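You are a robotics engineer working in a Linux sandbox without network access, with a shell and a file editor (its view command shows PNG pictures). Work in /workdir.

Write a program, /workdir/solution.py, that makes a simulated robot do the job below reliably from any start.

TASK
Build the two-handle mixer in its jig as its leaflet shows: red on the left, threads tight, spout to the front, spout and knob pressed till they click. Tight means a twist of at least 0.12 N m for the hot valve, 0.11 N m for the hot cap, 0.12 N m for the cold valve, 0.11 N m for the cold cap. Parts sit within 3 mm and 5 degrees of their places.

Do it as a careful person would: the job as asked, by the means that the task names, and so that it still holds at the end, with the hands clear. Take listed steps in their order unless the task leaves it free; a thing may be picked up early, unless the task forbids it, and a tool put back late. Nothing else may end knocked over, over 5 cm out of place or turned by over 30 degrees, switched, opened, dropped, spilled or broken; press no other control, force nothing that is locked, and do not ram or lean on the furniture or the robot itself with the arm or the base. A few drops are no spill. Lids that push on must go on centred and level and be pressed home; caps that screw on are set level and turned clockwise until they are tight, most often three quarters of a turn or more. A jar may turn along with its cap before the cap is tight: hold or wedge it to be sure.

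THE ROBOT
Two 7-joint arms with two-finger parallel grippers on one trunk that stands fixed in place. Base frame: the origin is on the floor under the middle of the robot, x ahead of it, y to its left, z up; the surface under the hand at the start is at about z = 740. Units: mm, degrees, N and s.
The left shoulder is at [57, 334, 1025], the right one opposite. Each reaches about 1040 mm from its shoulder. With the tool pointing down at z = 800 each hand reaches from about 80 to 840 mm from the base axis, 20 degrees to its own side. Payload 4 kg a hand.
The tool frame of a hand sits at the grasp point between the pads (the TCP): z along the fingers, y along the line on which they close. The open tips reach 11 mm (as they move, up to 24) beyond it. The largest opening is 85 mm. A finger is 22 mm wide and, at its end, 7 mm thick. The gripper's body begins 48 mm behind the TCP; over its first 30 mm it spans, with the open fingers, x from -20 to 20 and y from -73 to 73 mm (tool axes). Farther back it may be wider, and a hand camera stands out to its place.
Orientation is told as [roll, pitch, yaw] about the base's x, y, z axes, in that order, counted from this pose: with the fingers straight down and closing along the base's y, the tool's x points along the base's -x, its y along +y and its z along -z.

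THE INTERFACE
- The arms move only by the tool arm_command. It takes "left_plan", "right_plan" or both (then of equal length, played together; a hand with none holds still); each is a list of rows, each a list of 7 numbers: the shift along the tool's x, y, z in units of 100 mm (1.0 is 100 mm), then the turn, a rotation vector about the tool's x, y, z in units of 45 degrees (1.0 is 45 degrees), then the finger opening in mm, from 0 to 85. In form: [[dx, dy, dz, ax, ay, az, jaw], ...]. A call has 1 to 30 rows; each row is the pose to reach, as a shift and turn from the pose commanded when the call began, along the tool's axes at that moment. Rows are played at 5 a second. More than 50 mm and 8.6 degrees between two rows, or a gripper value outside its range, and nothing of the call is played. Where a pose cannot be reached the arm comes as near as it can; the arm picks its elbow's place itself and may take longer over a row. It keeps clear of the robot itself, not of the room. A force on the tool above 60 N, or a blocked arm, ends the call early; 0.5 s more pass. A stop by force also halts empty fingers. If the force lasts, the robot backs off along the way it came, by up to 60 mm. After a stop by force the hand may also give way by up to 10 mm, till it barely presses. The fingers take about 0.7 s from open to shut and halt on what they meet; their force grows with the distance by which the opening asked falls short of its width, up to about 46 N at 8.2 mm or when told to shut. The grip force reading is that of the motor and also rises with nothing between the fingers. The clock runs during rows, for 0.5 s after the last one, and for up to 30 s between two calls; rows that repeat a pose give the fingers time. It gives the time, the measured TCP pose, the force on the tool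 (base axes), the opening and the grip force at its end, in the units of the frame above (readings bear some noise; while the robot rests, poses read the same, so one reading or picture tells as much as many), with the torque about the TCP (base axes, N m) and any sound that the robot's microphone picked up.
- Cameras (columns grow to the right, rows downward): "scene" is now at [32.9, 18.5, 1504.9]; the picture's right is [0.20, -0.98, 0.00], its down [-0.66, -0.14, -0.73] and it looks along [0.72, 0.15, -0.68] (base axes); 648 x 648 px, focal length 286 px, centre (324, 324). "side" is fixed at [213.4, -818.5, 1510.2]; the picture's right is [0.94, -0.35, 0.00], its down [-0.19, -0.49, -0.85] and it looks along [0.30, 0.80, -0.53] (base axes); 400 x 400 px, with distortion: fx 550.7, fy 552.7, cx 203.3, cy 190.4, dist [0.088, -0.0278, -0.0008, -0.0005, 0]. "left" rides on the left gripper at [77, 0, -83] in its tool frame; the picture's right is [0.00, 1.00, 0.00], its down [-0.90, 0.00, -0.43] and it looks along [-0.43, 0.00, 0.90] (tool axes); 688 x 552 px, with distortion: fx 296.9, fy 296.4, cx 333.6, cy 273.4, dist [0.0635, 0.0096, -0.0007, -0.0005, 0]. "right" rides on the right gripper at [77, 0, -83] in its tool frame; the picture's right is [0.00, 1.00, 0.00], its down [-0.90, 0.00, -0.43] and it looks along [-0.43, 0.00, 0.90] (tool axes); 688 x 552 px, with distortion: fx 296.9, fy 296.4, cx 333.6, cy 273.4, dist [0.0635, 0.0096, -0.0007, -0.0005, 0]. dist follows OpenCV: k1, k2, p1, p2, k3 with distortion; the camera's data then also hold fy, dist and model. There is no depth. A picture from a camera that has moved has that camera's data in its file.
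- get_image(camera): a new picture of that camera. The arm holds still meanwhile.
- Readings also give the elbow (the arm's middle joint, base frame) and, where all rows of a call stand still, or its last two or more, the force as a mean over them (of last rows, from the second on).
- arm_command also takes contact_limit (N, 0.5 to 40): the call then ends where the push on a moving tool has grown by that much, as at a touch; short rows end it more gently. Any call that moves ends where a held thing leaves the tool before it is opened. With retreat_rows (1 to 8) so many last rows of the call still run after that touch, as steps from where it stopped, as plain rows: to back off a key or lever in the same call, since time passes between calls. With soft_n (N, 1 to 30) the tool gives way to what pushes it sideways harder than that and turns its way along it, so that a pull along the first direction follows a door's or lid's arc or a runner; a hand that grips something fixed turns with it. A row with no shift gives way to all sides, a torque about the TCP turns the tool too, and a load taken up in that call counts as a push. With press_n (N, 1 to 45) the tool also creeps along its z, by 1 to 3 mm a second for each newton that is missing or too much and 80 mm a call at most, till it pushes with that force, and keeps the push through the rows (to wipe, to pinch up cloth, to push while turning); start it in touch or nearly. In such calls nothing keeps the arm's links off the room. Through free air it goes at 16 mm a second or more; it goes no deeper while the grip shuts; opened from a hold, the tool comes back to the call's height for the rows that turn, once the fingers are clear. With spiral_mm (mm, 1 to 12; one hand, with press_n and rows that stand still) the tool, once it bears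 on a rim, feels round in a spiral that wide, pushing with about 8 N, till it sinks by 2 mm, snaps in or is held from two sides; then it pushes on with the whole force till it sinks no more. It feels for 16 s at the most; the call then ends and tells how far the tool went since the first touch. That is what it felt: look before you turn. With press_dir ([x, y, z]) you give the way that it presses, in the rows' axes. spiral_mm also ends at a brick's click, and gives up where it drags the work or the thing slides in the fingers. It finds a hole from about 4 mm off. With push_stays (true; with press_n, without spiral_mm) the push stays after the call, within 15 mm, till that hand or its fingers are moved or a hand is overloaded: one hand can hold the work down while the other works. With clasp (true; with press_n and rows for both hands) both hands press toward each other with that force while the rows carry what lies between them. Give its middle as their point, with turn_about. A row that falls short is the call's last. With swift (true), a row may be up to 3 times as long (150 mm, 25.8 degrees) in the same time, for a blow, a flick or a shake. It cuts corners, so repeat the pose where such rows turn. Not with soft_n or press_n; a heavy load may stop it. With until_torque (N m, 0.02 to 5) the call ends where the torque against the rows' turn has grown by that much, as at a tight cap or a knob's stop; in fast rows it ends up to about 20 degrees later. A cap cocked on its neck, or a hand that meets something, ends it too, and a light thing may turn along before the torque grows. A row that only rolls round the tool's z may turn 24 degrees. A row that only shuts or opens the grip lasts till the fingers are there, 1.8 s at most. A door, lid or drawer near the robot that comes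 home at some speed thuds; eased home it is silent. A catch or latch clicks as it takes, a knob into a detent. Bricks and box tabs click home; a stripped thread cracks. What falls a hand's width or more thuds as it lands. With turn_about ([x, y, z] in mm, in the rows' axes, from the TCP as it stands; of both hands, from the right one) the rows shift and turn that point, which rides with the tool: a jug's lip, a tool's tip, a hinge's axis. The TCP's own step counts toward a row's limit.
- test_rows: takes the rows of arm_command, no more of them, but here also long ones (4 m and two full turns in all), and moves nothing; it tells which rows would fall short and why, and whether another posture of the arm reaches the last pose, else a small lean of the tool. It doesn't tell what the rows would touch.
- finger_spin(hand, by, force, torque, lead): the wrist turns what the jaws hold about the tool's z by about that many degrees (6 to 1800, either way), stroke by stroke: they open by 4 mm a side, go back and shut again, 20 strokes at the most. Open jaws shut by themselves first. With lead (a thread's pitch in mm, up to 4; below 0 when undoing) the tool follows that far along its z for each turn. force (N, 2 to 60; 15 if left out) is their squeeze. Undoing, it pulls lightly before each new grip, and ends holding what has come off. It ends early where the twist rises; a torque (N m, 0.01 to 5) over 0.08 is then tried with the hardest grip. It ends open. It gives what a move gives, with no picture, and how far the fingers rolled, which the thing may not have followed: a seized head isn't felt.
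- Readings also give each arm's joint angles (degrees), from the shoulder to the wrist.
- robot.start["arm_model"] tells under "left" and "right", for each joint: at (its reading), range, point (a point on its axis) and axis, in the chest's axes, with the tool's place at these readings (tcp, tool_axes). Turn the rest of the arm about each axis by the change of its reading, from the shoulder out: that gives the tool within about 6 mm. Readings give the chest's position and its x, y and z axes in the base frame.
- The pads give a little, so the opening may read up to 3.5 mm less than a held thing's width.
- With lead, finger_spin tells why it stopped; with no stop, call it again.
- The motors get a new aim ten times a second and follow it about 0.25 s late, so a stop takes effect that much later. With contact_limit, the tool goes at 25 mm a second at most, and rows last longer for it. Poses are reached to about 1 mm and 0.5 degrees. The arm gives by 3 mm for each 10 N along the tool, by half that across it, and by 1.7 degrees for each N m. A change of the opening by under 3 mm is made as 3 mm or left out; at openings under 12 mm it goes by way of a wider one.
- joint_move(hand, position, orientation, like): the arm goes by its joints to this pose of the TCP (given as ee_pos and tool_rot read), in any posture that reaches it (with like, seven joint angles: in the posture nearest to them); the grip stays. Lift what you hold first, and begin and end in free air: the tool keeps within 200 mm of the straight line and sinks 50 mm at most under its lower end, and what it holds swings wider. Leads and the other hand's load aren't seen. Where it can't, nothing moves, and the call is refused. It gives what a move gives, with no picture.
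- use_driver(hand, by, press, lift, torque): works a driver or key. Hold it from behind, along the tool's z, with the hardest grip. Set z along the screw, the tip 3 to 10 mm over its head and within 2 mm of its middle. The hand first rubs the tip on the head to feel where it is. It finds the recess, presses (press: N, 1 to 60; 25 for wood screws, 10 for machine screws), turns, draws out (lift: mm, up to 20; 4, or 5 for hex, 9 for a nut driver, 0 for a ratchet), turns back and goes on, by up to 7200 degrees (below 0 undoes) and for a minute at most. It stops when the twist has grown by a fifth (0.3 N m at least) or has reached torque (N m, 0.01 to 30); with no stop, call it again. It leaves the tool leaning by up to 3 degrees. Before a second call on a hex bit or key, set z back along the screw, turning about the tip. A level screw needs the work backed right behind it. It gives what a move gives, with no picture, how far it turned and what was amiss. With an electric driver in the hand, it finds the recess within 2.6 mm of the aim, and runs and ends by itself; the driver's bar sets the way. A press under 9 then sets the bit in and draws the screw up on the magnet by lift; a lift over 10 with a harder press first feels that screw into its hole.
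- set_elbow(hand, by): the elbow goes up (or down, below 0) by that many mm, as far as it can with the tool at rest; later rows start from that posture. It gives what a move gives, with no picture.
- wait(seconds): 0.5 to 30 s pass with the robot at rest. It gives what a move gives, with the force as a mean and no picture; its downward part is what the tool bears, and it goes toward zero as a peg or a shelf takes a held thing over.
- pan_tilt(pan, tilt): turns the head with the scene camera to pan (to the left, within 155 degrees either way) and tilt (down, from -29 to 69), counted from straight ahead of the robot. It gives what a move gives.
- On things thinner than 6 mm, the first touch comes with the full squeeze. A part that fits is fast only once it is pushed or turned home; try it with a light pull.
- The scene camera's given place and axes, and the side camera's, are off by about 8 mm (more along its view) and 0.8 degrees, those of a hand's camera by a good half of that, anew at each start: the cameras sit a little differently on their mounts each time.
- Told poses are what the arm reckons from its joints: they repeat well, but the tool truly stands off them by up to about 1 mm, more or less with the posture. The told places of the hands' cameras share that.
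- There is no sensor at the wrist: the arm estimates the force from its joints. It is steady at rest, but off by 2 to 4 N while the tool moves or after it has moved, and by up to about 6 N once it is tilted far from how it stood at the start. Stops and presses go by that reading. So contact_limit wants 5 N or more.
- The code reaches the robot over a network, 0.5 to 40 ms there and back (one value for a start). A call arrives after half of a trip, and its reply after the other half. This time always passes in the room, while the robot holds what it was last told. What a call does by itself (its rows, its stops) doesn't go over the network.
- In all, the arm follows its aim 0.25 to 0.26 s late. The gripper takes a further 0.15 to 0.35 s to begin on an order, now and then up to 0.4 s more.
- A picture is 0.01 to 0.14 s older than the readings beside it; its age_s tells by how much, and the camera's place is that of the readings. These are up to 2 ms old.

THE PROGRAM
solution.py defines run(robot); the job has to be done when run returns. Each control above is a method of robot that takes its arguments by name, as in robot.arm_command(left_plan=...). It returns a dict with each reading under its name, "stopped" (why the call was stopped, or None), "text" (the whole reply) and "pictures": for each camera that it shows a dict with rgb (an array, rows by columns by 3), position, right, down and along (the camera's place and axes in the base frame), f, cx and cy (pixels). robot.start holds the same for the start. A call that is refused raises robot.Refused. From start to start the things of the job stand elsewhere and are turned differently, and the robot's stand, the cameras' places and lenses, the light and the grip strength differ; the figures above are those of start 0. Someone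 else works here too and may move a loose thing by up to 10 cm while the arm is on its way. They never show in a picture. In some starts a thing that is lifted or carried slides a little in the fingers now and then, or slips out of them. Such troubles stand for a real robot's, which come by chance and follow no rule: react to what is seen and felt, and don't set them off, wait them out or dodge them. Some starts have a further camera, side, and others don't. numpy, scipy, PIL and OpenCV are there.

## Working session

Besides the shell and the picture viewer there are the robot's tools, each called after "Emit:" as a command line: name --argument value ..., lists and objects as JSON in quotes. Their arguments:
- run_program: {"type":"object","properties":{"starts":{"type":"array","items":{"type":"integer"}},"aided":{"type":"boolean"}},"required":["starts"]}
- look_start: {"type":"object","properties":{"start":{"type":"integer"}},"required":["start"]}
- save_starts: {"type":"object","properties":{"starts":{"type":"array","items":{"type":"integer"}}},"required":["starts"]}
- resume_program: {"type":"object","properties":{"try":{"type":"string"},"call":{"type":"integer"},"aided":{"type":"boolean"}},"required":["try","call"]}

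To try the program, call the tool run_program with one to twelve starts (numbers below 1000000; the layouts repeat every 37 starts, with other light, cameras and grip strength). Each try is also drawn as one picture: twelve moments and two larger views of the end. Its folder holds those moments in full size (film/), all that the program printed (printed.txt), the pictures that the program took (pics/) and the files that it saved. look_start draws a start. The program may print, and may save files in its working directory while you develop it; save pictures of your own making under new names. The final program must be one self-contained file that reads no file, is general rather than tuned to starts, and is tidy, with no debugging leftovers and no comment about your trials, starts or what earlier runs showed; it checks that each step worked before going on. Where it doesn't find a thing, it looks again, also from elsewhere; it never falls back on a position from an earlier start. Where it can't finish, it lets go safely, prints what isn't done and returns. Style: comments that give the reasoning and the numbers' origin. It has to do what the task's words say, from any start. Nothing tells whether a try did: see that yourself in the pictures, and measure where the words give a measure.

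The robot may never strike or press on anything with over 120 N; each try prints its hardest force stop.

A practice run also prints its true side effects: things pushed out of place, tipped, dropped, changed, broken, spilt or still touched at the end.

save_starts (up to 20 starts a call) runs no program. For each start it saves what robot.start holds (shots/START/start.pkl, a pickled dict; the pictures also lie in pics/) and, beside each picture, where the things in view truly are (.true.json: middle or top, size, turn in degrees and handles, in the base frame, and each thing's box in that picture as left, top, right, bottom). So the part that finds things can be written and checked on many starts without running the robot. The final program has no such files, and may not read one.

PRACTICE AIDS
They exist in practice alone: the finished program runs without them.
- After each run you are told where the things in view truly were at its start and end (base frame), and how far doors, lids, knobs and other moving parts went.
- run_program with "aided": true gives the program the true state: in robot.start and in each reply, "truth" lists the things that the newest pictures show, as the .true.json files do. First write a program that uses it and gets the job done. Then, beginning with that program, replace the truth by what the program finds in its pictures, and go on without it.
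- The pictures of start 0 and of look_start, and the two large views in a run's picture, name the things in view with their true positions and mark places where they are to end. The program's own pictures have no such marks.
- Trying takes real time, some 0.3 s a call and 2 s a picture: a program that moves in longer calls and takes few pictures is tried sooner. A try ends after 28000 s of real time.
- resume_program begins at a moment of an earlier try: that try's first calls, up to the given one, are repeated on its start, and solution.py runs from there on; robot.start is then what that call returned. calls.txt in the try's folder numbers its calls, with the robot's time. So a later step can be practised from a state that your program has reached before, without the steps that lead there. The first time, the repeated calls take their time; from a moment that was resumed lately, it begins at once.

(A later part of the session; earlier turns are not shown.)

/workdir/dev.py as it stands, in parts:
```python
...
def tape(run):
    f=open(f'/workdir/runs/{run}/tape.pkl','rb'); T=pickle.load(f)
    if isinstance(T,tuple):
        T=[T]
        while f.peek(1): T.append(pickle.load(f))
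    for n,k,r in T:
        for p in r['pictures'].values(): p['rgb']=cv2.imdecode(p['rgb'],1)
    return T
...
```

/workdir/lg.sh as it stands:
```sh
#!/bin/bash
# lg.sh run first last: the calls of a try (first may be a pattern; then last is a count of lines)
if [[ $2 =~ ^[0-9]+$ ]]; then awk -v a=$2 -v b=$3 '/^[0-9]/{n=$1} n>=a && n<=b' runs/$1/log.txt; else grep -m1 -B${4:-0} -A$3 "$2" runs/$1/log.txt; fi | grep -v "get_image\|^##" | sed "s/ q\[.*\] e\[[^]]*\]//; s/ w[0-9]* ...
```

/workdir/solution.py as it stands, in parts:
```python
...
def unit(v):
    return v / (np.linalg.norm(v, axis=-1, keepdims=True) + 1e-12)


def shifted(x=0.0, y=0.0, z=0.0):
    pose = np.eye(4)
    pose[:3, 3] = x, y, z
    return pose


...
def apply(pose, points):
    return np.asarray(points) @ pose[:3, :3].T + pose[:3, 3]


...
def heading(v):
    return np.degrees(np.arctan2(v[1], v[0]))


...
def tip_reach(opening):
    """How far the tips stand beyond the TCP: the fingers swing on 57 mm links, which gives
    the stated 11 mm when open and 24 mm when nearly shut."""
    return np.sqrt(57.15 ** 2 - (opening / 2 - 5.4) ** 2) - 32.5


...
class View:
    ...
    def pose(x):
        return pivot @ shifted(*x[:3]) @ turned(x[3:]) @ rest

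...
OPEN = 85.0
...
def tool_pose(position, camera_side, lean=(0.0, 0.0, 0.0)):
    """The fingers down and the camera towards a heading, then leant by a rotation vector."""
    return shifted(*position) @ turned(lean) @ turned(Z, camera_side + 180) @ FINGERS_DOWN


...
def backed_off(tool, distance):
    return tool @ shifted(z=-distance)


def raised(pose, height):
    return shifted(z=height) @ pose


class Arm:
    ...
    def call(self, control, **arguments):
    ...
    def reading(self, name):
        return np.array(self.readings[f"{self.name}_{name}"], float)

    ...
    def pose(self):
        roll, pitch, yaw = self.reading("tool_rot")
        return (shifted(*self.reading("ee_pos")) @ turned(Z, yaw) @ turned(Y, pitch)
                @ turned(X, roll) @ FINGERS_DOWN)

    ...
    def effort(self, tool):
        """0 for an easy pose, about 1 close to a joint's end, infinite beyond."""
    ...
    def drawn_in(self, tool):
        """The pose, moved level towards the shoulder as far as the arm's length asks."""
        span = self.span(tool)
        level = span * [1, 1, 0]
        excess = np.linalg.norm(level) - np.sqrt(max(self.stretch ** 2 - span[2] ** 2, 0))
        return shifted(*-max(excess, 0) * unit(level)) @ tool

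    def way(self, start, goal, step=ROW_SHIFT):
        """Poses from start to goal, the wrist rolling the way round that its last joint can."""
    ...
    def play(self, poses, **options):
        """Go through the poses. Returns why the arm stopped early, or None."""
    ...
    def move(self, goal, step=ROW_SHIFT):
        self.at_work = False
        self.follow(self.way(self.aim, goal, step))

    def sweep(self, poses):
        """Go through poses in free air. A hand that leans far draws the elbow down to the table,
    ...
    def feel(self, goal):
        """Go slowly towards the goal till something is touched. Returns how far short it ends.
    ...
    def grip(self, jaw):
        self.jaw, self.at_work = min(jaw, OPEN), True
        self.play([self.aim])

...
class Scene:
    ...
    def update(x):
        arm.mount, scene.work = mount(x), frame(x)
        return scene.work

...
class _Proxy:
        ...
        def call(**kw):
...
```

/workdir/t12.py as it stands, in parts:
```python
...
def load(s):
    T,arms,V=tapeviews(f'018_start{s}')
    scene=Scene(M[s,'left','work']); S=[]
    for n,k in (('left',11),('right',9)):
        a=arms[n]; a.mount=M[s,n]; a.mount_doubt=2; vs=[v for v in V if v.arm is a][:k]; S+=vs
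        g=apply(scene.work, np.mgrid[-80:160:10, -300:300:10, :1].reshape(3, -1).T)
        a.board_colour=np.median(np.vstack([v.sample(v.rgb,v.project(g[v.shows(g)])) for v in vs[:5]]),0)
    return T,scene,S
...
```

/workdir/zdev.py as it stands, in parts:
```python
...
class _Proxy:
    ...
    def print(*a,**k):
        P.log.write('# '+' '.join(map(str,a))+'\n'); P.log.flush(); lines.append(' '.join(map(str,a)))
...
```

```bash
cd /workdir && ./lg.sh 022_start9 "plan knob" 30; grep -n "measure knob" -B2 runs/022_start9/log.txt | head -4 | cut -c1-250; for r in 020_start0 020_start1 020_start13 020_start26 020_start7 021_start11 021_start6 021_start3 021_start9 021_start14; do echo == $r; n=$(grep -n "measure knob" runs/$r/log.txt | head -1 | cut -d: -f1); tail -n +$n runs/$r/log.txt | grep -m1 "heard: snap" -B3 | grep -v "^#" | sed "s/ q\[.*\] e\[[^]]*\]//; s/ w[0-9]* / /" | cut -c1-190; done
```

```text
# plan knob True right 6.0 [ 673. -253.4 757.4] 90 lean 50 40
429 R c30 [664.4,-291.3,815.8] [-17.6,-41.9,103.0] F[-0.8,0.2,-0.4] T0.0 g25.2 
430 R c4 [664.4,-295.1,801.6] [-0.3,-49.8,77.9] F[-1.6,-0.7,-1.5] T-0.18 g25.2 
# before 0.52 [ 0.1 -0. -0.3]
432 R c1 [666.9,-281.7,789.7] [-0.2,-50.2,77.8] F[-1.5,0.1,-1.1] T-0.12 g25.2 
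433 R c3 feel [670.2,-265.2,775.5] [-0.2,-50.2,77.8] F[-1.5,-0.2,-0.9] T0.0 g25.2 
434 R c1 [670.2,-266.4,775.6] [-0.2,-50.2,77.8] F[-1.0,-0.2,-0.7] T-0.12 g14.7 
435 R c3 [670.1,-265.1,810.3] [-0.2,-50.2,77.8] F[-1.4,0.0,-1.1] T-0.01 g14.7 
436 R c3 [670.3,-265.3,885.2] [-0.1,-50.1,77.8] F[-1.8,0.0,-2.0] T-0.08 g14.7 
437 R c22 [667.8,-10.8,916.9] [-0.3,40.0,-150.3] F[-2.4,-0.9,-0.7] T0.11 g14.7 
# in hand [22.3 75.4] 1 [ 1.4 -0. -4.2] [-0. -2.6 0. ]
439 R c1 [668.0,-8.7,916.9] [0.3,42.6,-149.9] F[-1.2,-1.4,-1.1] T0.05 g14.7 
440 R c2 feel [668.6,-9.1,900.9] [0.3,42.9,-149.9] F[-0.8,0.0,3.3] T-0.05 g14.7 
# lower 1.0
441 R c1 [668.9,-9.3,901.0] [0.3,42.7,-149.9] F[-0.7,-0.1,1.2] T-0.02 g14.7 
442 R c1 [668.9,-9.4,900.3] [0.3,42.7,-149.9] F[-0.5,-0.1,-1.0] T-0.08 g39.6 
443 R c3 [645.2,-22.4,930.0] [0.3,42.7,-150.0] F[-0.3,-0.8,-0.8] T-0.04 g39.6 
# measure knob 1.5 0.92 off [-0. 0.] yaw 0.2 [650.3 0.3]
445 R c13 [341.9,-430.9,990.3] [-0.2,-0.4,-179.8] F[0.7,0.0,0.2] T0.07 g39.6 
446 L c14 [692.4,1.5,949.6] [8.6,8.6,-162.6] F[-0.4,-0.1,-1.4] T-0.08 g0.0 
447 L c1 [692.3,-0.8,930.8] [8.6,8.6,-162.6] F[-1.2,-0.1,-0.3] T-0.06 g0.0 
448 L c2 feel [692.1,-1.1,922.2] [8.6,8.6,-162.6] F[-0.4,-0.2,1.6] T0.02 g0.0 
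449 L c8 P15 [691.5,-1.1,920.8] [9.2,8.9,-162.4] F[-0.1,-1.1,14.5] T-0.02 g0.0 
# press 15 [-0.1 -1.1 14.5] [-0.4 -0.2 -1.3] False
450 L c8 P25 [690.8,-1.3,920.3] [9.6,9.1,-162.4] F[-0.5,-1.1,25.4] T-0.14 g0.0 
# press 25 [-0.5 -1.1 25.4] [-1. -0.5 -1.8] False
451 L c8 P33 [690.4,-0.8,920.0] [10.0,9.3,-162.3] F[-0.6,-0.3,33.2] T-0.17 g0.0 
# press 33 [-0.6 -0.3 33.2] [-1.2 -0.2 -2.1] False
528-443 t837.8 w1532 R arm_c3  [645.2,-22.4,930.0] [0.3,42.7,-150.0] F[-0.3,-0.8,-0.8] T-0.04 g39.6 q[24,33,-3,102,-8,3,11] e[270,-240,1378] 
529-444 get_image 'taken'
530:# measure knob 1.5 0.92 off [-0.  0.] yaw 0.2 [650.3   0.3]
--
== 020_start0
390 t1001.3 L arm_c2 {'contact_limit': 8.0} [685.8,150.3,920.7] [0.0,0.1,90.1] F[-0.7,2.3,4.6] T-0.07 g0.0 
391 t1003.3 L arm_c6 {'press_n': 15,'press_dir': [-0.00043633225761375584,2.855788582171278e-07,0.9999999048070349]} [687.3,149.8,920.3] [-0.5,0.2,90.1] F[-2.0,1.7,13.9] T-0.12 g0.0 
392 t1005.2 L arm_c6 {'press_n': 25,'press_dir': [-0.003490651415219522,0.008726482333321354,0.9999558309539393]} [688.6,149.0,918.8] [-1.2,0.5,90.1] F[-1.5,0.8,24.4] T-0.06 g0.0 ['heard: sn
== 020_start1
399 t1015.3 L arm_c6 {'press_n': 40,'press_dir': [-0.09758289975913624,0.19160313618494212,0.9766093466062532]} [685.8,-0.8,920.9] [-11.5,5.8,89.4] F[-4.7,1.2,4.9] T0.13 g0.0 ['stops so far:
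400 t1017.2 L arm_c6 {'press_n': 45,'press_dir': [-0.10105629718293602,0.19834731191069238,0.9749081847320169]} [689.5,-2.5,918.4] [-13.3,6.6,89.2] F[-9.1,4.6,38.8] T0.16 g0.0 ['heard: snap'
== 020_start13
424 t1016.0 L arm_c6 {'press_n': 25,'press_dir': [-0.10626407133622515,0.253999409783403,0.9613491805648624]} [734.3,50.4,918.1] [-15.7,6.4,89.3] F[-1.0,2.3,24.1] T-0.03 g0.0 
425 t1017.9 L arm_c6 {'press_n': 33,'press_dir': [-0.1114689322063254,0.2689140421213632,0.9566921736393224]} [736.1,49.6,917.0] [-16.4,6.5,89.3] F[-0.7,2.3,32.8] T0.06 g0.0 ['heard: snap']
== 020_start26
368 t921.2 L arm_c14  [632.7,-0.8,945.8] [0.3,-0.3,89.7] F[0.0,-0.7,0.4] T-0.08 g0.0 
369 t922.4 L arm_c1  [633.8,1.7,930.8] [0.1,0.4,90.4] F[0.7,-1.5,0.5] T-0.13 g0.0 
370 t923.5 L arm_c2 {'contact_limit': 8.0} [635.0,1.7,920.0] [0.0,0.3,90.4] F[0.7,-1.3,2.1] T-0.08 g0.0 
371 t925.5 L arm_c6 {'press_n': 15,'press_dir': [-0.001308994571442662,3.426950050327924e-06,0.9999991432603669]} [635.8,1.1,918.6] [-0.7,0.3,90.4] F[0.5,-0.3,13.5] T-0.06 g0.0 ['heard: snap
== 020_start7
367 t900.9 L arm_c2 {'contact_limit': 8.0} [734.4,151.4,921.4] [-9.7,2.6,89.8] F[0.4,-1.8,2.6] T0.28 g0.0 
368 t902.8 L arm_c6 {'press_n': 15,'press_dir': [-0.045362988129158045,0.16831593150747293,0.9846887561604254]} [736.0,150.1,920.9] [-10.4,2.8,89.9] F[0.1,-1.3,13.8] T0.22 g0.0 
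369 t904.7 L arm_c6 {'press_n': 25,'press_dir': [-0.04884976979561123,0.18030363018388212,0.9823972215623524]} [737.7,149.9,919.6] [-11.3,2.8,89.5] F[0.8,-1.7,25.0] T0.13 g0.0 ['heard: snap'
== 021_start11
410 t838.0 L arm_c13  [636.1,45.0,946.5] [0.1,-0.1,90.2] F[1.0,0.0,-1.7] T-0.12 g0.0 
411 t839.5 L arm_c1  [635.5,44.2,930.1] [0.1,-0.1,90.2] F[0.2,0.0,0.2] T0.06 g0.0 
412 t840.5 L arm_c2 {'contact_limit': 8.0} [636.8,43.8,921.3] [0.0,0.0,90.2] F[0.2,-0.2,2.4] T0.1 g0.0 
413 t842.6 L arm_c8 {'press_n': 15} [635.4,44.5,919.6] [-0.5,0.2,90.3] F[-0.1,-1.7,15.3] T0.11 g0.0 ['heard: snap']
== 021_start6
500 t961.3 R arm_c7  [634.5,-51.0,946.4] [-0.2,0.1,119.9] F[0.0,-1.7,-0.9] T-0.01 g0.0 
501 t962.0 R arm_c1  [635.3,-51.7,930.3] [-0.3,0.1,120.0] F[1.3,0.2,0.9] T0.06 g0.0 
502 t962.9 R arm_c2 {'contact_limit': 8.0} [634.7,-51.4,920.5] [0.0,0.0,120.0] F[0.9,0.7,3.1] T0.14 g0.0 
503 t965.1 R arm_c8 {'press_n': 15} [635.8,-52.0,918.9] [-0.7,0.0,120.0] F[1.0,0.2,14.9] T0.06 g0.0 ['heard: snap']
== 021_start3
769 t1641.8 L arm_c8 {'press_n': 25} [682.2,54.3,919.5] [-5.9,2.4,90.1] F[0.0,1.2,24.1] T0.23 g0.0 
770 t1643.9 L arm_c8 {'press_n': 33} [681.8,55.2,919.1] [-6.2,2.6,90.1] F[0.1,1.7,32.3] T0.21 g0.0 ['heard: snap']
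== 021_start9
== 021_start14
```

```bash
cd /workdir && cat > t38.py <<'EOF'
import sys,pickle
f=open(f'runs/{sys.argv[1]}/tape.pkl','rb'); n=0
while True:
    name,kw,r=pickle.load(f)
    if n>=int(sys.argv[2]) and r.get('pictures') and 'truth' in r:
        for t in r['truth']:
            if 'knob' in t['name'] or 'rod' in t['name']: print(n,t)
        break
    n+=1
EOF
python t38.py 022_start9 520; cat dev.py | head -60; sed -n 1,327p src/b_vision.py | grep -n "^def \|^class \|    def "
```

```text
527 {'name': 'waste rod', 'centre': [683.0, 1.0, 837.0], 'size': [10.0, 10.0, 95.0], 'yaw': -55.0, 'tilt': 2, 'foot_top_z': [789.0, 884.0]}
527 {'name': 'rod knob', 'centre': [681.0, 2.0, 886.0], 'size': [15.0, 15.0, 20.0], 'yaw': -156.0, 'tilt': 2, 'foot_top_z': [876.0, 896.0]}
import pickle,glob,json,sys,time
for f in sorted(glob.glob('/workdir/src/[a-h]_*.py')): exec(compile(open(f).read(),f,'exec'))
np.set_printoptions(precision=2,suppress=True,linewidth=170,legacy='1.25')
def tape(run):
    f=open(f'/workdir/runs/{run}/tape.pkl','rb'); T=pickle.load(f)
    if isinstance(T,tuple):
        T=[T]
        while f.peek(1): T.append(pickle.load(f))
    for n,k,r in T:
        for p in r['pictures'].values(): p['rgb']=cv2.imdecode(p['rgb'],1)
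    return T
def tapeviews(run):
    T=tape(run); readings=dict(T[0][2]); arms={n:Arm(None,readings,n) for n in('left','right')}; V=[]; truth=[]
    for i,(n,k,r) in enumerate(T):
        readings.update(r)
        if n in('get_image','dev') and k['camera'] in arms:
            v=View(r['pictures'][k['camera']],arms[k['camera']]); v.n=i; v.truth=r.get('truth'); V.append(v)
    return T,arms,V
def overlay(v,things,sc=3,half=None,others=(),centre=None,col=(0,255,0)):
    c=v.project(things[0].centre if centre is None else centre)
    if half is None: half=int(things[0].shape.radius*297/np.linalg.norm(things[0].centre-v.camera[:3,3])*1.15)+6
    if sc>20: sc=sc/(2*half)
    M=np.array([[-sc,0,sc*(c[0]+half)],[0,-sc,sc*(c[1]+half)]]); n=int(round(2*half*sc))
    im=cv2.warpAffine(v.rgb,M,(n,n),flags=cv2.INTER_CUBIC)
    for t in things:
        P,uv,nr,L=v.outline(t,[o for o in others if o.tag is not t.tag])
        for q in uv@M[:,:2].T+M[:,2]: cv2.circle(im,(int(q[0]*16),int(q[1]*16)),10,col,-1,cv2.LINE_AA,4)
    return im
def full(v,things=(),col=(0,255,0)):
    im=v.rgb.copy()
    for t in things:
        for q in v.outline(t)[1]: cv2.circle(im,(int(q[0]*16),int(q[1]*16)),4,col,-1,cv2.LINE_AA,4)
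    return np.ascontiguousarray(im[::-1,::-1])
def sheet(ims,fn='/workdir/v/a.png',W=1600):
    x=y=h=w=0; pos=[]
    for im in ims:
        if x and x+im.shape[1]>W: x=0;y+=h;h=0
        pos.append((x,y)); x+=im.shape[1]; h=max(h,im.shape[0]); w=max(w,x)
    o=np.zeros((y+h,w,3),np.uint8)
    for im,(a,b) in zip(ims,pos): o[b:b+im.shape[0],a:a+im.shape[1]]=im
    cv2.imwrite(fn,o[...,::-1])
def label(im,s):
    for i,l in enumerate(str(s).split('\n')): cv2.putText(im,l,(2,12+13*i),0,0.42,(255,255,0),1,cv2.LINE_AA)
    return im
def half(im,f=0.5): return cv2.resize(im,None,fx=f,fy=f,interpolation=cv2.INTER_AREA)
NAMES={'bell shroud':'shroud','cross handle':'handle','spout ring':'ring','waste rod':'rod','rod knob':'knob','swan spout':'spout','hot valve':'hot valve','cold valve':'cold valve','hot cap':'hot cap','cold cap':'cold cap'}
def alltruth(T):
    out=[]
    for n,k,r in T:
        for t in r.get('truth') or []:
            if t['name'] in NAMES and not any(o['name']==t['name'] and np.linalg.norm(np.subtract(o['centre'],t['centre']))<20 for o in out): out.append(t)
    return out
def near(V,c,n=4,dmax=450):
    vs=[v for v in V if v.shows(np.array([c],float),20).all() and np.linalg.norm(v.camera[:3,3]-c)<dmax]
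    return sorted(vs,key=lambda v:np.linalg.norm(v.camera[:3,3]-c))[:n]
def fit_truth(t,V,others):
    kind=NAMES[t['name']]; sh=SHAPES[kind]; c=np.array(t['centre']); vs=near(V,c)
    if kind=='spout': P=[shifted(*c)@shifted(0,-46,-84)@turned(Z,90)@turned(Y,3)]
    elif t['tilt']<4: P=[shifted(*c)@turned(Z,t['yaw']+d)@shifted(*-sh.centre) for d in (0,30)]
    else: P=[shifted(*c)@turned(Z,a)@turned(Y,t['tilt'])@turned(Z,b)@shifted(*-sh.centre) for a in range(0,360,12) for b in ((0,30) if 'valve' in kind else (0,))]
11:def screened(points, eye, things):
24:class View:
27:    def __init__(self, picture, arm=None):
39:    def camera(self):
42:    def pixels(self, points):
53:    def project(self, points):
56:    def shows(self, points, margin=None):
72:    def image(self):
77:    def gradient(self):
86:    def grain(self):
91:    def edges(self):
103:    def edge_maps(self):
121:    def paints(self):
141:    def strangeness(self, known, points):
156:    def sample(self, image, uv):
160:    def hidden(self, points, others):
163:    def outline(self, thing, others=()):
175:    def nearest_edges(self, uv, normals, reach):
197:def solve(things, views, to_camera, x, spread, reaches, update, others):
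215:        def misses(x):
233:def refine(thing, views, others=(), spread=(5, 5, 5, 10, 10, 10), reaches=(4, 3, 2, 1.5, 1.5),
242:    def pose(x):
250:def agreement(thing, views, others=()):
263:def likeness(thing, views, others=()):
278:def sketch(shape, direction):
288:    def spread(indices, weights, count):
298:def slide(shape, poses, views, reach):
317:        def slid(maps, pixels, layer=0):
```

```bash
cd /workdir && sed -n 442,447p runs/022_start9/calls.txt | cut -c1-150; cat > ex3.py <<'EOF'

import pickle
np.set_printoptions(precision=1, suppress=True, linewidth=200, legacy='1.25')
def setup(robot, run, upto):
    f=open(f'/workdir/runs/{run}/tape.pkl','rb'); rd={}
    for _ in range(upto+1): rd.update(pickle.load(f)[2])
    rd.update(robot.start)
    return rd,[Arm(robot,rd,n) for n in('left','right')]
def tr(rd,arm):
    arm.call('get_image',camera=arm.name)
    return [(t['name'][:5],t['centre'],t['tilt'],t['yaw'],t['foot_top_z']) for t in rd['truth'] if t['name'] in('waste rod','rod knob')]
def st(arm,label):
    r=arm.readings
    print(label,arm.reading('ee_pos'),arm.reading('tool_rot'),'F',arm.reading('ft_force'),'T',r[arm.name+'_torque'],'g',arm.gap,r.get('clicked'),(r['stopped'] or '')[:50])
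def run(robot):
    rd,(L,R)=setup(robot,'022_start9',444); rd['clicked']=False
    top=np.array([684.3,0.3,897.5])
    R.jaw=OPEN
    R.move(raised(R.aim,60))
    eye=backed_off(tool_pose(top-10*Z,60,65*np.cross(Z,unit(np.array([-0.3,-1,0])))),45)
    print(R.effort(eye))
    R.sweep(R.way(R.aim,raised(eye,60))); R.sweep(R.way(R.aim,eye)); print(tr(rd,R))
    back=unit((L.shoulder-top)*[1,1,0])
    tool=tool_pose(top,heading(back)+90,3*np.cross(Z,back))@shifted(z=-tip_reach(0))
    print(L.effort(tool))
    L.jaw=0; L.move(raised(tool,80)); L.move(raised(tool,8)); L.feel(raised(tool,-3)); st(L,'touch'); print(tr(rd,R))
    point=apply(L.pose,tip_reach(0)*Z)
    for force in (15,25,33,40):
        tips = apply(L.pose, tip_reach(L.gap) * Z)
        back = (point - tips - (force - L.push) * L.bending) * [1, 1, 0]
        L.play([shifted(*back * (1 - 0.7 ** k) / (1 - 0.7 ** 8)) @ L.aim for k in range(1, 9)],press_n=force, press_dir=L.downward,push_stays=True)
        st(L,force); print(tr(rd,R))
        if rd['clicked']: break
EOF
cat src/[a-h]_*.py ex3.py > solution.py; python -c "import solution"
```

```text
442 836.7 s arm_command
443 837.8 s arm_command
444 837.8 s get_image
445 842.0 s arm_command
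446 846.0 s arm_command
447 847.5 s arm_command
```

Emit:
resume_program --try "022_start9" --call 444 --aided true

```text
start 9: the program crashed; ended at 849 s after 7 calls; force stops 0; side effects: none; picture: runs/023_start9/film.png
truly, at the start (base frame, mm): bell shroud middle [591.0, 264.0, 769.0], turned 47.0 degrees; cross handle middle [675.0, 160.0, 760.0], turned -90.0 degrees; bell shroud middle [585.0, -215.0, 769.0], turned -90.0 degrees; cross handle middle [675.0, -160.0, 760.0], turned -90.0 degrees; spout ring middle [699.0, 335.0, 758.0], turned -25.0 degrees; waste rod middle [780.0, -150.0, 797.0], turned -90.0 degrees; hot valve middle [588.0, 2.0, 761.0], turned 95.0 degrees; hot cap middle [520.0, 334.0, 752.0], turned 90.0 degrees; cold valve middle [585.0, -140.0, 784.0], turned -90.0 degrees; cold cap middle [585.0, -290.0, 757.0], turned -90.0 degrees; swan spout middle [790.0, 187.0, 834.0], turned -179.0 degrees; rod knob middle [672.0, -253.0, 757.0], turned -87.0 degrees; tap body middle [657.0, 0.0, 793.0], turned -90.0 degrees
truly, at the end (base frame, mm): bell shroud middle [650.0, 51.0, 825.0], turned -90.0 degrees; cross handle middle [651.0, 51.0, 856.0], turned 177.0 degrees; bell shroud middle [650.0, -51.0, 825.0], turned 106.0 degrees; cross handle middle [650.0, -51.0, 856.0], turned 87.0 degrees; spout ring middle [699.0, 335.0, 758.0], turned -25.0 degrees; waste rod middle [684.0, 0.0, 836.0], turned -57.0 degrees; hot valve middle [650.0, 51.0, 842.0], turned 142.0 degrees; hot cap middle [650.0, 51.0, 874.0], turned 112.0 degrees; cold valve middle [650.0, -51.0, 842.0], turned 150.0 degrees; cold cap middle [650.0, -51.0, 874.0], turned 118.0 degrees; swan spout middle [789.0, 187.0, 834.0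], turned -179.0 degrees; rod knob middle [684.0, 0.0, 887.0], turned -164.0 degrees; tap body middle [657.0, 0.0, 793.0], turned -90.0 degrees; tap board middle [690.0, 0.0, 763.0], turned -90.0 degrees; mixer leaflet middle [962.0, 24.0, 873.0], turned -90.0 degrees
0.0
[('waste', [684.0, 0.0, 836.0], 0, -57.0, [789.0, 884.0]), ('rod k', [684.0, 0.0, 887.0], 0, -164.0, [877.0, 897.0])]
inf
Traceback (most recent call last):
  File "solution.py", line 2180, in run
    L.jaw=0; L.move(raised(tool,80)); L.move(raised(tool,8)); L.feel(raised(tool,-3)); st(L,'touch'); print(tr(rd,R))
             ~~~~~~^^^^^^^^^^^^^^^^^
  File "solution.py", line 809, in move
    self.follow(self.way(self.aim, goal, step))
    ~~~~~~~~~~~^^^^^^^^^^^^^^^^^^^^^^^^^^^^^^^^
  File "solution.py", line 805, in follow
    raise Trouble(f"the {self.name} arm stopped: {stopped}")
<run_path>.Trouble: the left arm stopped: out of reach
```

```bash
cd /workdir && python - <<'EOF'
s=open('ex3.py').read()
s=s.replace("""    tool=tool_pose(top,heading(back)+90,3*np.cross(Z,back))@shifted(z=-tip_reach(0))
    print(L.effort(tool))
    L.jaw=0; L.move(raised(tool,80));""","""    for lean in range(0,20):
        tool=tool_pose(top,heading(back)+90,lean*np.cross(Z,back))@shifted(z=-tip_reach(0))
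        if L.effort(raised(tool,30))<np.inf: break
    print(lean,L.effort(tool))
    L.jaw=0; L.move(L.drawn_in(raised(tool,60))); L.move(raised(tool,30));""")
open('ex3.py','w').write(s)
EOF
cat src/[a-h]_*.py ex3.py > solution.py; python -c "import solution"; tail -22 ex3.py
```

```text
    print(label,arm.reading('ee_pos'),arm.reading('tool_rot'),'F',arm.reading('ft_force'),'T',r[arm.name+'_torque'],'g',arm.gap,r.get('clicked'),(r['stopped'] or '')[:50])
def run(robot):
    rd,(L,R)=setup(robot,'022_start9',444); rd['clicked']=False
    top=np.array([684.3,0.3,897.5])
    R.jaw=OPEN
    R.move(raised(R.aim,60))
    eye=backed_off(tool_pose(top-10*Z,60,65*np.cross(Z,unit(np.array([-0.3,-1,0])))),45)
    print(R.effort(eye))
    R.sweep(R.way(R.aim,raised(eye,60))); R.sweep(R.way(R.aim,eye)); print(tr(rd,R))
    back=unit((L.shoulder-top)*[1,1,0])
    for lean in range(0,20):
        tool=tool_pose(top,heading(back)+90,lean*np.cross(Z,back))@shifted(z=-tip_reach(0))
        if L.effort(raised(tool,30))<np.inf: break
    print(lean,L.effort(tool))
    L.jaw=0; L.move(L.drawn_in(raised(tool,60))); L.move(raised(tool,30)); L.move(raised(tool,8)); L.feel(raised(tool,-3)); st(L,'touch'); print(tr(rd,R))
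    point=apply(L.pose,tip_reach(0)*Z)
    for force in (15,25,33,40):
        tips = apply(L.pose, tip_reach(L.gap) * Z)
        back = (point - tips - (force - L.push) * L.bending) * [1, 1, 0]
        L.play([shifted(*back * (1 - 0.7 ** k) / (1 - 0.7 ** 8)) @ L.aim for k in range(1, 9)],press_n=force, press_dir=L.downward,push_stays=True)
        st(L,force); print(tr(rd,R))
        if rd['clicked']: break
```

Emit:
resume_program --try "022_start9" --call 444 --aided true

```text
start 9: the program ran to its end; ended at 860 s after 19 calls; force stops 0; side effects: tap knob is still touched; picture: runs/024_start9/film.png
truly, at the start (base frame, mm): bell shroud middle [591.0, 264.0, 769.0], turned 47.0 degrees; cross handle middle [675.0, 160.0, 760.0], turned -90.0 degrees; bell shroud middle [585.0, -215.0, 769.0], turned -90.0 degrees; cross handle middle [675.0, -160.0, 760.0], turned -90.0 degrees; spout ring middle [699.0, 335.0, 758.0], turned -25.0 degrees; waste rod middle [780.0, -150.0, 797.0], turned -90.0 degrees; hot valve middle [588.0, 2.0, 761.0], turned 95.0 degrees; hot cap middle [520.0, 334.0, 752.0], turned 90.0 degrees; cold valve middle [585.0, -140.0, 784.0], turned -90.0 degrees; cold cap middle [585.0, -290.0, 757.0], turned -90.0 degrees; swan spout middle [790.0, 187.0, 834.0], turned -179.0 degrees; rod knob middle [672.0, -253.0, 757.0], turned -87.0 degrees; tap body middle [657.0, 0.0, 793.0], turned -90.0 degrees
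truly, at the end (base frame, mm): bell shroud middle [650.0, 51.0, 825.0], turned -90.0 degrees; cross handle middle [651.0, 51.0, 856.0], turned 177.0 degrees; bell shroud middle [650.0, -51.0, 825.0], turned 106.0 degrees; cross handle middle [650.0, -51.0, 856.0], turned 87.0 degrees; spout ring middle [699.0, 335.0, 758.0], turned -25.0 degrees; waste rod middle [685.0, 0.0, 836.0], turned -57.0 degrees; hot cap middle [650.0, 51.0, 874.0], turned 112.0 degrees; cold cap middle [650.0, -51.0, 874.0], turned 118.0 degrees; swan spout middle [789.0, 187.0, 834.0], turned -179.0 degrees; rod knob middle [685.0, 1.0, 885.0], turned -163.0 degrees; tap body middle [657.0, 0.0, 793.0], turned -90.0 degrees; tap board middle [690.0, 0.0, 763.0], turned -90.0 degrees; mixer leaflet middle [962.0, 24.0, 873.0], turned -90.0 degrees
0.0
[('waste', [684.0, 0.0, 836.0], 0, -57.0, [789.0, 884.0]), ('rod k', [684.0, 0.0, 887.0], 0, -164.0, [877.0, 897.0])]
5 0.5142754965048757
touch [682.7   1.5 920.7] [-5.1  0.  62.1] F [-0.8  1.3  2.9] T [-0.34, -0.24, -0.05] g 0.0 False 
[('waste', [685.0, 0.0, 836.0], 1, -57.0, [789.0, 884.0]), ('rod k', [685.0, 0.0, 887.0], 0, -164.0, [877.0, 897.0])]
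15 [681.1   2.2 919.4] [-5.8  0.  62.1] F [ 0.2  0.7 15. ] T [-0.33, -0.1, -0.01] g 0.0 False 
[('waste', [685.0, 0.0, 836.0], 1, -57.0, [789.0, 884.0]), ('rod k', [685.0, 0.0, 886.0], 6, -163.0, [875.0, 897.0])]
25 [681.7   1.4 919.3] [-6.3  0.  62.1] F [-1.1  0.  24.8] T [-0.22, -0.31, -0.04] g 0.0 False 
[('waste', [685.0, -1.0, 836.0], 1, -57.0, [788.0, 884.0]), ('rod k', [685.0, 0.0, 886.0], 5, -163.0, [875.0, 897.0])]
33 [680.6   2.3 918.9] [-6.8  0.  62.2] F [-1.2  0.  33.1] T [-0.1, -0.26, -0.01] g 0.0 False 
[('waste', [685.0, 0.0, 836.0], 1, -57.0, [788.0, 884.0]), ('rod k', [685.0, 0.0, 886.0], 6, -163.0, [875.0, 897.0])]
40 [681.4   2.6 918.4] [-6.8  0.  62.2] F [-2.2  0.8 39.9] T [-0.11, -0.14, -0.07] g 0.0 True 
[('waste', [685.0, 0.0, 836.0], 1, -57.0, [788.0, 884.0]), ('rod k', [685.0, 1.0, 885.0], 1, -163.0, [875.0, 896.0])]
```

```bash
cd /workdir && python - <<'EOF'
s=open('ex3.py').read()
i=s.index("    for lean in range(0,20):")
s=s[:i]+"""    for lean in range(0,20):
        tool=tool_pose(top-16*Z,heading(back)+90,lean*np.cross(Z,back))
        tool=tool_pose(top-17*Z,heading(back)+180*0,lean*np.cross(Z,back))@shifted(z=-tip_reach(15))
        if L.effort(raised(tool,40))<np.inf: break
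    print(lean,L.effort(tool))
    L.jaw=25; L.move(L.drawn_in(raised(tool,80))); L.move(backed_off(tool,40)); L.move(tool,10); L.grip(0); st(L,'grip'); print(tr(rd,R))
    point=apply(L.pose,tip_reach(15)*Z)
    for force in (8,12,16,20,25,30):
        tips = apply(L.pose, tip_reach(L.gap) * Z)
        back = (point - tips - (force - L.push) * L.bending) * [1, 1, 0]
        L.play([shifted(*back * (1 - 0.7 ** k) / (1 - 0.7 ** 8)) @ L.aim for k in range(1, 9)],press_n=force, press_dir=L.downward,push_stays=True)
        st(L,force); print(tr(rd,R))
        if rd['clicked']: break
"""
open('ex3.py','w').write(s)
EOF
cat src/[a-h]_*.py ex3.py > solution.py; python -c "import solution"
```

```text
(no output)
```

Emit:
resume_program --try "022_start9" --call 444 --aided true

```text
start 9: the program ran to its end; ended at 865 s after 19 calls; force stops 0; side effects: tap knob is still touched; picture: runs/025_start9/film.png
truly, at the start (base frame, mm): bell shroud middle [591.0, 264.0, 769.0], turned 47.0 degrees; cross handle middle [675.0, 160.0, 760.0], turned -90.0 degrees; bell shroud middle [585.0, -215.0, 769.0], turned -90.0 degrees; cross handle middle [675.0, -160.0, 760.0], turned -90.0 degrees; spout ring middle [699.0, 335.0, 758.0], turned -25.0 degrees; waste rod middle [780.0, -150.0, 797.0], turned -90.0 degrees; hot valve middle [588.0, 2.0, 761.0], turned 95.0 degrees; hot cap middle [520.0, 334.0, 752.0], turned 90.0 degrees; cold valve middle [585.0, -140.0, 784.0], turned -90.0 degrees; cold cap middle [585.0, -290.0, 757.0], turned -90.0 degrees; swan spout middle [790.0, 187.0, 834.0], turned -179.0 degrees; rod knob middle [672.0, -253.0, 757.0], turned -87.0 degrees; tap body middle [657.0, 0.0, 793.0], turned -90.0 degrees
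truly, at the end (base frame, mm): bell shroud middle [650.0, 51.0, 825.0], turned -90.0 degrees; cross handle middle [651.0, 51.0, 856.0], turned 177.0 degrees; bell shroud middle [650.0, -51.0, 825.0], turned 106.0 degrees; cross handle middle [650.0, -51.0, 856.0], turned 87.0 degrees; spout ring middle [699.0, 335.0, 758.0], turned -25.0 degrees; waste rod middle [684.0, 0.0, 836.0], turned -57.0 degrees; hot cap middle [650.0, 51.0, 874.0], turned 112.0 degrees; cold cap middle [650.0, -51.0, 874.0], turned 118.0 degrees; swan spout middle [789.0, 187.0, 834.0], turned -179.0 degrees; rod knob middle [685.0, 1.0, 886.0], turned -164.0 degrees; tap body middle [657.0, 0.0, 793.0], turned -90.0 degrees; tap board middle [690.0, 0.0, 763.0], turned -90.0 degrees; mixer leaflet middle [962.0, 24.0, 873.0], turned -90.0 degrees
0.0
[('waste', [684.0, 0.0, 836.0], 0, -57.0, [789.0, 884.0]), ('rod k', [684.0, 0.0, 887.0], 0, -164.0, [877.0, 897.0])]
19 inf
grip [677.1   4.7 903.8] [  0.  -18.9 -28.1] F [-1.3 -0.8  0. ] T [0.01, -0.07, -0.07] g 14.7 False 
[('waste', [684.0, 0.0, 837.0], 1, -57.0, [789.0, 884.0]), ('rod k', [685.0, 1.0, 887.0], 1, -164.0, [877.0, 897.0])]
8 [676.1   4.2 903.3] [  0.1 -19.5 -28.1] F [-0.6 -0.4  7.9] T [-0.04, -0.12, -0.22] g 14.7 False 
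[('waste', [684.0, 0.0, 836.0], 0, -57.0, [789.0, 884.0]), ('rod k', [684.0, 0.0, 887.0], 1, -164.0, [877.0, 897.0])]
12 [676.2   4.4 903.1] [  0.1 -19.8 -28.1] F [-0.7  0.  12.3] T [-0.08, -0.24, -0.23] g 14.7 False 
[('waste', [684.0, 0.0, 836.0], 0, -57.0, [789.0, 884.0]), ('rod k', [684.0, 0.0, 887.0], 1, -164.0, [877.0, 897.0])]
16 [676.2   4.7 902.9] [  0.1 -20.  -28.2] F [ 0.3  0.6 15.9] T [-0.18, -0.1, -0.32] g 14.7 False 
[('waste', [684.0, 0.0, 836.0], 1, -57.0, [789.0, 884.0]), ('rod k', [684.0, 1.0, 887.0], 1, -164.0, [877.0, 897.0])]
20 [676.5   5.2 901.8] [  0.  -20.2 -28.2] F [-0.7  0.3 20.2] T [-0.18, -0.21, -0.33] g 14.7 True 
[('waste', [684.0, 0.0, 836.0], 1, -57.0, [789.0, 884.0]), ('rod k', [685.0, 1.0, 886.0], 1, -164.0, [876.0, 896.0])]
```

```bash
cd /workdir && python - <<'EOF'
s=open('ex3.py').read()
s=s.replace("for force in (8,12,16,20,25,30):","for force in (20,24,28,32,36,40):").replace("        if rd['clicked']: break\n","        if L.pose[2,3]<895: break\n").replace("heading(back)+180*0","heading(back)+180").replace("st(L,force); print(tr(rd,R))","st(L,force); print(rd['left_grip_force'],tr(rd,R)[1:])")
open('ex3.py','w').write(s)
EOF
cat src/[a-h]_*.py ex3.py > solution.py; python -c "import solution"; cat > t39.py <<'EOF'
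import sys,pickle,glob
for fn in sorted(glob.glob('runs/02[012]_*/tape.pkl')):
    f=open(fn,'rb'); m={'left':0,'right':0}
    try:
        while True:
            n,k,r=pickle.load(f)
            for h in m: m[h]=max(m[h],r.get(h+'_grip_force',0))
    except EOFError: pass
    print(fn.split('/')[1],m,end='; ')
EOF
python t39.py
```

```text
Traceback (most recent call last):
  File "/workdir/t39.py", line 6, in <module>
    n,k,r=pickle.load(f)
    ^^^^^
ValueError: too many values to unpack (expected 3)
```

Emit:
resume_program --try "022_start9" --call 444 --aided true

```text
start 9: the program ran to its end; ended at 860 s after 19 calls; force stops 0; side effects: tap knob is still touched; picture: runs/026_start9/film.png
truly, at the start (base frame, mm): bell shroud middle [591.0, 264.0, 769.0], turned 47.0 degrees; cross handle middle [675.0, 160.0, 760.0], turned -90.0 degrees; bell shroud middle [585.0, -215.0, 769.0], turned -90.0 degrees; cross handle middle [675.0, -160.0, 760.0], turned -90.0 degrees; spout ring middle [699.0, 335.0, 758.0], turned -25.0 degrees; waste rod middle [780.0, -150.0, 797.0], turned -90.0 degrees; hot valve middle [588.0, 2.0, 761.0], turned 95.0 degrees; hot cap middle [520.0, 334.0, 752.0], turned 90.0 degrees; cold valve middle [585.0, -140.0, 784.0], turned -90.0 degrees; cold cap middle [585.0, -290.0, 757.0], turned -90.0 degrees; swan spout middle [790.0, 187.0, 834.0], turned -179.0 degrees; rod knob middle [672.0, -253.0, 757.0], turned -87.0 degrees; tap body middle [657.0, 0.0, 793.0], turned -90.0 degrees
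truly, at the end (base frame, mm): bell shroud middle [650.0, 51.0, 825.0], turned -90.0 degrees; cross handle middle [651.0, 51.0, 856.0], turned 177.0 degrees; bell shroud middle [650.0, -51.0, 825.0], turned 106.0 degrees; cross handle middle [650.0, -51.0, 856.0], turned 87.0 degrees; spout ring middle [699.0, 335.0, 758.0], turned -25.0 degrees; waste rod middle [685.0, 0.0, 836.0], turned -57.0 degrees; hot cap middle [650.0, 51.0, 874.0], turned 112.0 degrees; cold cap middle [650.0, -51.0, 874.0], turned 118.0 degrees; swan spout middle [789.0, 187.0, 834.0], turned -179.0 degrees; rod knob middle [685.0, 1.0, 886.0], turned -164.0 degrees; tap body middle [657.0, 0.0, 793.0], turned -90.0 degrees; tap board middle [690.0, 0.0, 763.0], turned -90.0 degrees; mixer leaflet middle [962.0, 24.0, 873.0], turned -90.0 degrees
0.0
[('waste', [684.0, 0.0, 836.0], 0, -57.0, [789.0, 884.0]), ('rod k', [684.0, 0.0, 887.0], 0, -164.0, [877.0, 897.0])]
5 0.35992974004547046
grip [682.7   2.3 905.4] [  0.1   5.  151.8] F [-0.3  0.2 -0.1] T [-0.13, -0.07, 0.06] g 14.7 False 
[('waste', [684.0, 0.0, 837.0], 1, -57.0, [789.0, 884.0]), ('rod k', [685.0, 1.0, 888.0], 1, -164.0, [877.0, 898.0])]
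20 [680.9   2.5 904.5] [  0.    6.1 151.9] F [-0.4  0.7 19.2] T [-0.3, -0.07, -0.01] g 14.7 False 
46.7 [('rod k', [684.0, 1.0, 887.0], 1, -164.0, [876.0, 897.0])]
24 [681.1   2.4 903.3] [  0.2   6.3 151.9] F [-0.7  0.7 24.7] T [-0.42, 0.01, -0.06] g 14.7 True 
46.8 [('rod k', [684.0, 1.0, 886.0], 1, -164.0, [876.0, 896.0])]
28 [681.9   2.5 903.2] [  0.2   6.6 151.8] F [-1.6  0.1 27.8] T [-0.45, -0.14, -0.13] g 14.7 True 
47.0 [('rod k', [685.0, 1.0, 886.0], 1, -164.0, [875.0, 896.0])]
32 [681.8   2.5 894.8] [  0.3   6.7 151.8] F [-1.5 -0.9 30.1] T [-0.26, -0.2, -0.08] g 14.7 True 
46.8 [('rod k', [685.0, 1.0, 886.0], 1, -164.0, [876.0, 896.0])]
```

```bash
cd /workdir && sed -i "s/02\[012\]_/02[12]_/" t39.py && python t39.py; echo; for r in runs/02[012]*; do f=$r/log.txt; [ -f $f ] && { echo -n "$(basename $r): "; awk '/^# spout /{p=1} p && /^#   press/' $f | awk '{printf "%s%s ", $3, (/True|snap/?"*":"")}'; echo; }; done | grep "[0-9] $\|\* $"
```

```text
021_start11 {'left': 40.3, 'right': 40.4}; 021_start14 {'left': 36.4, 'right': 36.2}; 021_start20 {'left': 44.3, 'right': 44.5}; 021_start25 {'left': 38.2, 'right': 0.3}; 021_start3 {'left': 46.4, 'right': 46.5}; 021_start32 {'left': 38.3, 'right': 38.6}; 021_start5 {'left': 44.6, 'right': 44.4}; 021_start6 {'left': 42.3, 'right': 42.5}; 021_start9 {'left': 47.5, 'right': 47.2}; 022_start13 {'left': 48.5, 'right': 48.4}; 022_start14 {'left': 36.5, 'right': 36.8}; 022_start20 {'left': 44.5, 'right': 44.5}; 022_start25 {'left': 38.4, 'right': 38.2}; 022_start3 {'left': 46.4, 'right': 46.5}; 022_start32 {'left': 38.7, 'right': 38.4}; 022_start5 {'left': 44.5, 'right': 44.5}; 022_start6 {'left': 23.7, 'right': 42.2}; 022_start9 {'left': 47.3, 'right': 47.5}; 
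020_start0: 15 25 33* 
020_start1: 15 25* 
020_start13: 15 25* 
020_start26: 15 25* 
020_start7: 15 25* 
021_start11: 15 25 33* 
021_start3: 15 25 33* 
021_start5: 15 25* 
021_start6: 15* 
022_start13: 15 25* 
022_start14: 15 25 33* 
022_start25: 15 25 33* 
022_start32: 15 25* 
022_start9: 15 25 33* 
```

```bash
cd /workdir && ./lg.sh 022_start6 "plan hot valve" 60 | cut -c1-150 | head -70; grep -n "out of reach" runs/022_start6/log.txt | head -3 | cut -c1-330
```

```text
# plan hot valve True right 6.0 [522.1 -85.2 760.4] 90 lean 10 90
52 R c11 [506.4,-86.7,820.1] [10.0,0.1,-130.9] F[-1.5,0.5,-1.4] T0.08 g33.1 
# before 0.72 [ 0.4 -0.1 -0.1]
54 R c1 [508.9,-88.7,801.9] [11.1,-0.2,-131.2] F[-2.3,1.2,0.7] T0.09 g33.1 
55 R c3 feel [512.5,-91.5,780.5] [11.0,-0.2,-131.2] F[-0.8,0.6,0.4] T0.11 g33.1 
56 R c1 [513.2,-91.8,782.7] [11.2,-0.2,-131.3] F[-1.2,0.1,2.0] T-0.03 g23.3 
57 R c3 [512.4,-91.4,815.2] [11.0,-0.2,-131.2] F[-0.5,1.1,-2.1] T-0.08 g22.8 
58 R c11 [543.4,-48.6,875.7] [28.7,38.9,-144.3] F[-2.4,0.0,-1.7] T0.15 g22.8 
59 R c3 [554.3,-31.7,875.1] [31.6,55.6,-146.0] F[-2.7,0.6,-2.2] T0.05 g22.8 
60 R c3 [566.2,-16.4,875.7] [33.5,72.7,-146.4] F[-3.2,1.7,-4.6] T-0.05 g22.8 
61 R c3 [577.8,-0.1,875.1] [-35.9,89.9,143.9] F[-1.7,1.0,-2.8] T-0.07 g22.8 
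62 R c1 [577.7,0.1,852.7] [-26.0,90.0,153.9] F[-2.1,1.1,-3.3] T-0.11 g22.8 
63 R set_e {'by': 120} [578.0,-0.3,852.3] [18.0,89.9,-162.3] F[-1.2,1.4,-3.6] T-0.1 g22.8 
# in hand [55.7 54.5] 0 [ 0.6 0.1 -1.6] [-0. -0.9 -0. ]
65 R c1 [578.8,-0.1,849.6] [167.4,89.2,-12.9] F[-1.9,1.8,-3.1] T-0.08 g22.8 
66 R c2 feel [578.5,0.6,835.6] [-179.2,89.0,0.6] F[-3.3,2.3,2.6] T0.05 g22.8 
# lower 1.1
67 R c1 [578.5,0.6,835.6] [179.2,89.1,-0.9] F[-4.8,1.4,-1.2] T0.04 g22.8 
68 R c1 [579.3,0.7,835.3] [178.2,89.1,-2.0] F[-3.1,1.9,-2.6] T-0.09 g33.1 
69 R c3 [539.1,0.9,834.9] [-179.0,89.1,0.8] F[-0.8,1.8,-2.2] T-0.21 g33.1 
# measure hot valve 4.6 0.72 off [-0. 0.] yaw 22.8 [601.2 -50.3]
# screw hot valve left 240 0
71 R c3 [493.7,-99.2,870.2] [0.2,70.0,-179.8] F[-2.9,1.5,-2.7] T-0.11 g33.1 
72 R c2 [471.4,-147.5,888.5] [0.5,59.3,-179.5] F[-2.3,2.0,-2.3] T-0.2 g33.1 ['right hand out of reach,approached as far as the arm can: row 2 (row 2: 
# hot valve: the right arm stopped: out of reach
73 R c1 [471.3,-147.4,888.5] [0.5,59.3,-180.0] F[-3.1,1.1,-3.1] T-0.08 g47.3 
74 R c4 [464.2,-145.2,893.6] [0.5,59.3,-180.0] F[-1.0,0.3,-1.8] T0.05 g47.3 ['right hand out of reach,approached as far as the arm can: row 2 (row 2: 
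# screw hot valve left 240 0
75 R c1 [463.1,-149.0,896.0] [0.5,57.8,179.5] F[-1.0,-0.2,-2.7] T0.09 g47.3 ['right hand out of reach,approached as far as the arm can: row 1 (row 1: 
# hot valve: the right arm stopped: out of reach
76 R c1 [463.1,-149.0,896.1] [0.5,57.8,179.5] F[-1.0,-0.2,-2.7] T0.09 g61.2 
77 R c5 [457.5,-147.3,900.5] [0.4,57.8,179.4] F[-0.6,1.1,-2.9] T-0.11 g61.2 ['right hand out of reach,approached as far as the arm can: row 2 (row 2: 
# screw hot valve left 240 0
78 R c1 [454.5,-155.8,904.1] [1.2,55.7,179.7] F[-1.5,1.9,-2.2] T-0.13 g61.2 ['right hand out of reach,approached as far as the arm can: row 1 (row 1: 
# hot valve: the right arm stopped: out of reach
79 R c1 [454.6,-154.7,904.1] [1.2,55.7,179.6] F[-2.2,1.3,-2.3] T-0.03 g75.1 
80 R c5 [448.3,-153.6,909.3] [1.2,55.7,179.7] F[-1.6,-0.6,-2.4] T0.14 g75.1 ['right hand out of reach,approached as far as the arm can: row 2 (row 2: 
# screw hot valve left 240 0
81 R c8 [442.8,-169.8,915.4] [1.4,51.7,179.7] F[-2.5,2.0,-2.5] T-0.2 g75.1 ['right hand out of reach,approached as far as the arm can: row 1 (row 1: j
# hot valve: the right arm stopped: out of reach
82 R c1 [442.8,-169.8,915.4] [1.4,51.7,179.7] F[-2.6,2.0,-2.5] T-0.2 g85.2 
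83 R c5 [425.0,-167.1,930.8] [2.1,51.4,179.7] F[-1.5,1.1,-2.5] T-0.09 g85.2 ['right hand out of reach,approached as far as the arm can: row 4 (row 4: 
# screw hot valve left 240 0
84 R c8 [340.3,-430.0,990.4] [-0.7,0.2,-179.7] F[0.1,0.5,-1.5] T-0.16 g85.2 
85 L c15 [601.1,1.1,891.6] [0.0,-0.1,-67.4] F[-0.2,0.1,0.6] T0.11 g33.6 
87 L c1 [599.2,1.7,874.5] [0.0,-0.1,-67.4] F[-0.1,-0.2,0.8] T0.03 g33.6 
88 L c3 feel [599.6,1.8,851.9] [0.0,0.0,-67.4] F[0.3,0.2,1.6] T0.07 g33.6 
89 L c1 [599.6,1.8,852.2] [0.0,-0.1,-66.9] F[-0.2,0.1,1.6] T0.06 g22.1 
90 L c30 tq [599.9,1.6,851.5] [0.2,0.2,60.4] F[-0.6,0.1,1.2] T0.0 g22.1 
91 L c1 tq [599.9,1.7,851.5] [0.2,0.2,52.9] F[0.0,0.3,0.6] T-0.1 g22.1 
# stroke 240 22.1
92 L c1 [599.9,1.7,851.5] [0.2,0.2,52.9] F[0.2,0.4,0.6] T-0.11 g33.1 
93 L c30 [599.8,2.4,850.7] [0.0,0.0,-67.0] F[1.1,0.9,1.3] T0.0 g33.1 
94 L c1 [599.7,2.3,850.9] [0.0,0.0,-67.0] F[1.0,1.1,1.4] T0.02 g22.1 
95 L c30 tq [599.7,1.3,850.3] [0.2,0.1,60.7] F[0.8,-0.6,1.0] T-0.04 g22.1 
96 L c1 tq [599.6,1.4,850.3] [0.2,0.1,52.7] F[-0.3,0.6,0.2] T0.04 g22.1 
# stroke 480 22.1
81:72 t180.6 w320 R arm_c2  [471.4,-147.5,888.5] [0.5,59.3,-179.5] F[-2.3,2.0,-2.3] T-0.2 g33.1 q[6,70,-75,145,-60,-117,32] e[453,-295,1171] ['right hand out of reach,approached as far as the arm can: row 2 (row 2: joint 4,6 at its end (1 is at the sh']
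82:# hot valve: the right arm stopped: out of reach
84:74 t182.6 w322 R arm_c4  [464.2,-145.2,893.6] [0.5,59.3,-180.0] F[-1.0,0.3,-1.8] T0.05 g47.3 q[8,70,-76,145,-63,-118,30] e[450,-283,1176] ['right hand out of reach,approached as far as the arm can: row 2 (row 2: joint 4,6 at its end (1 is at the sh']
```

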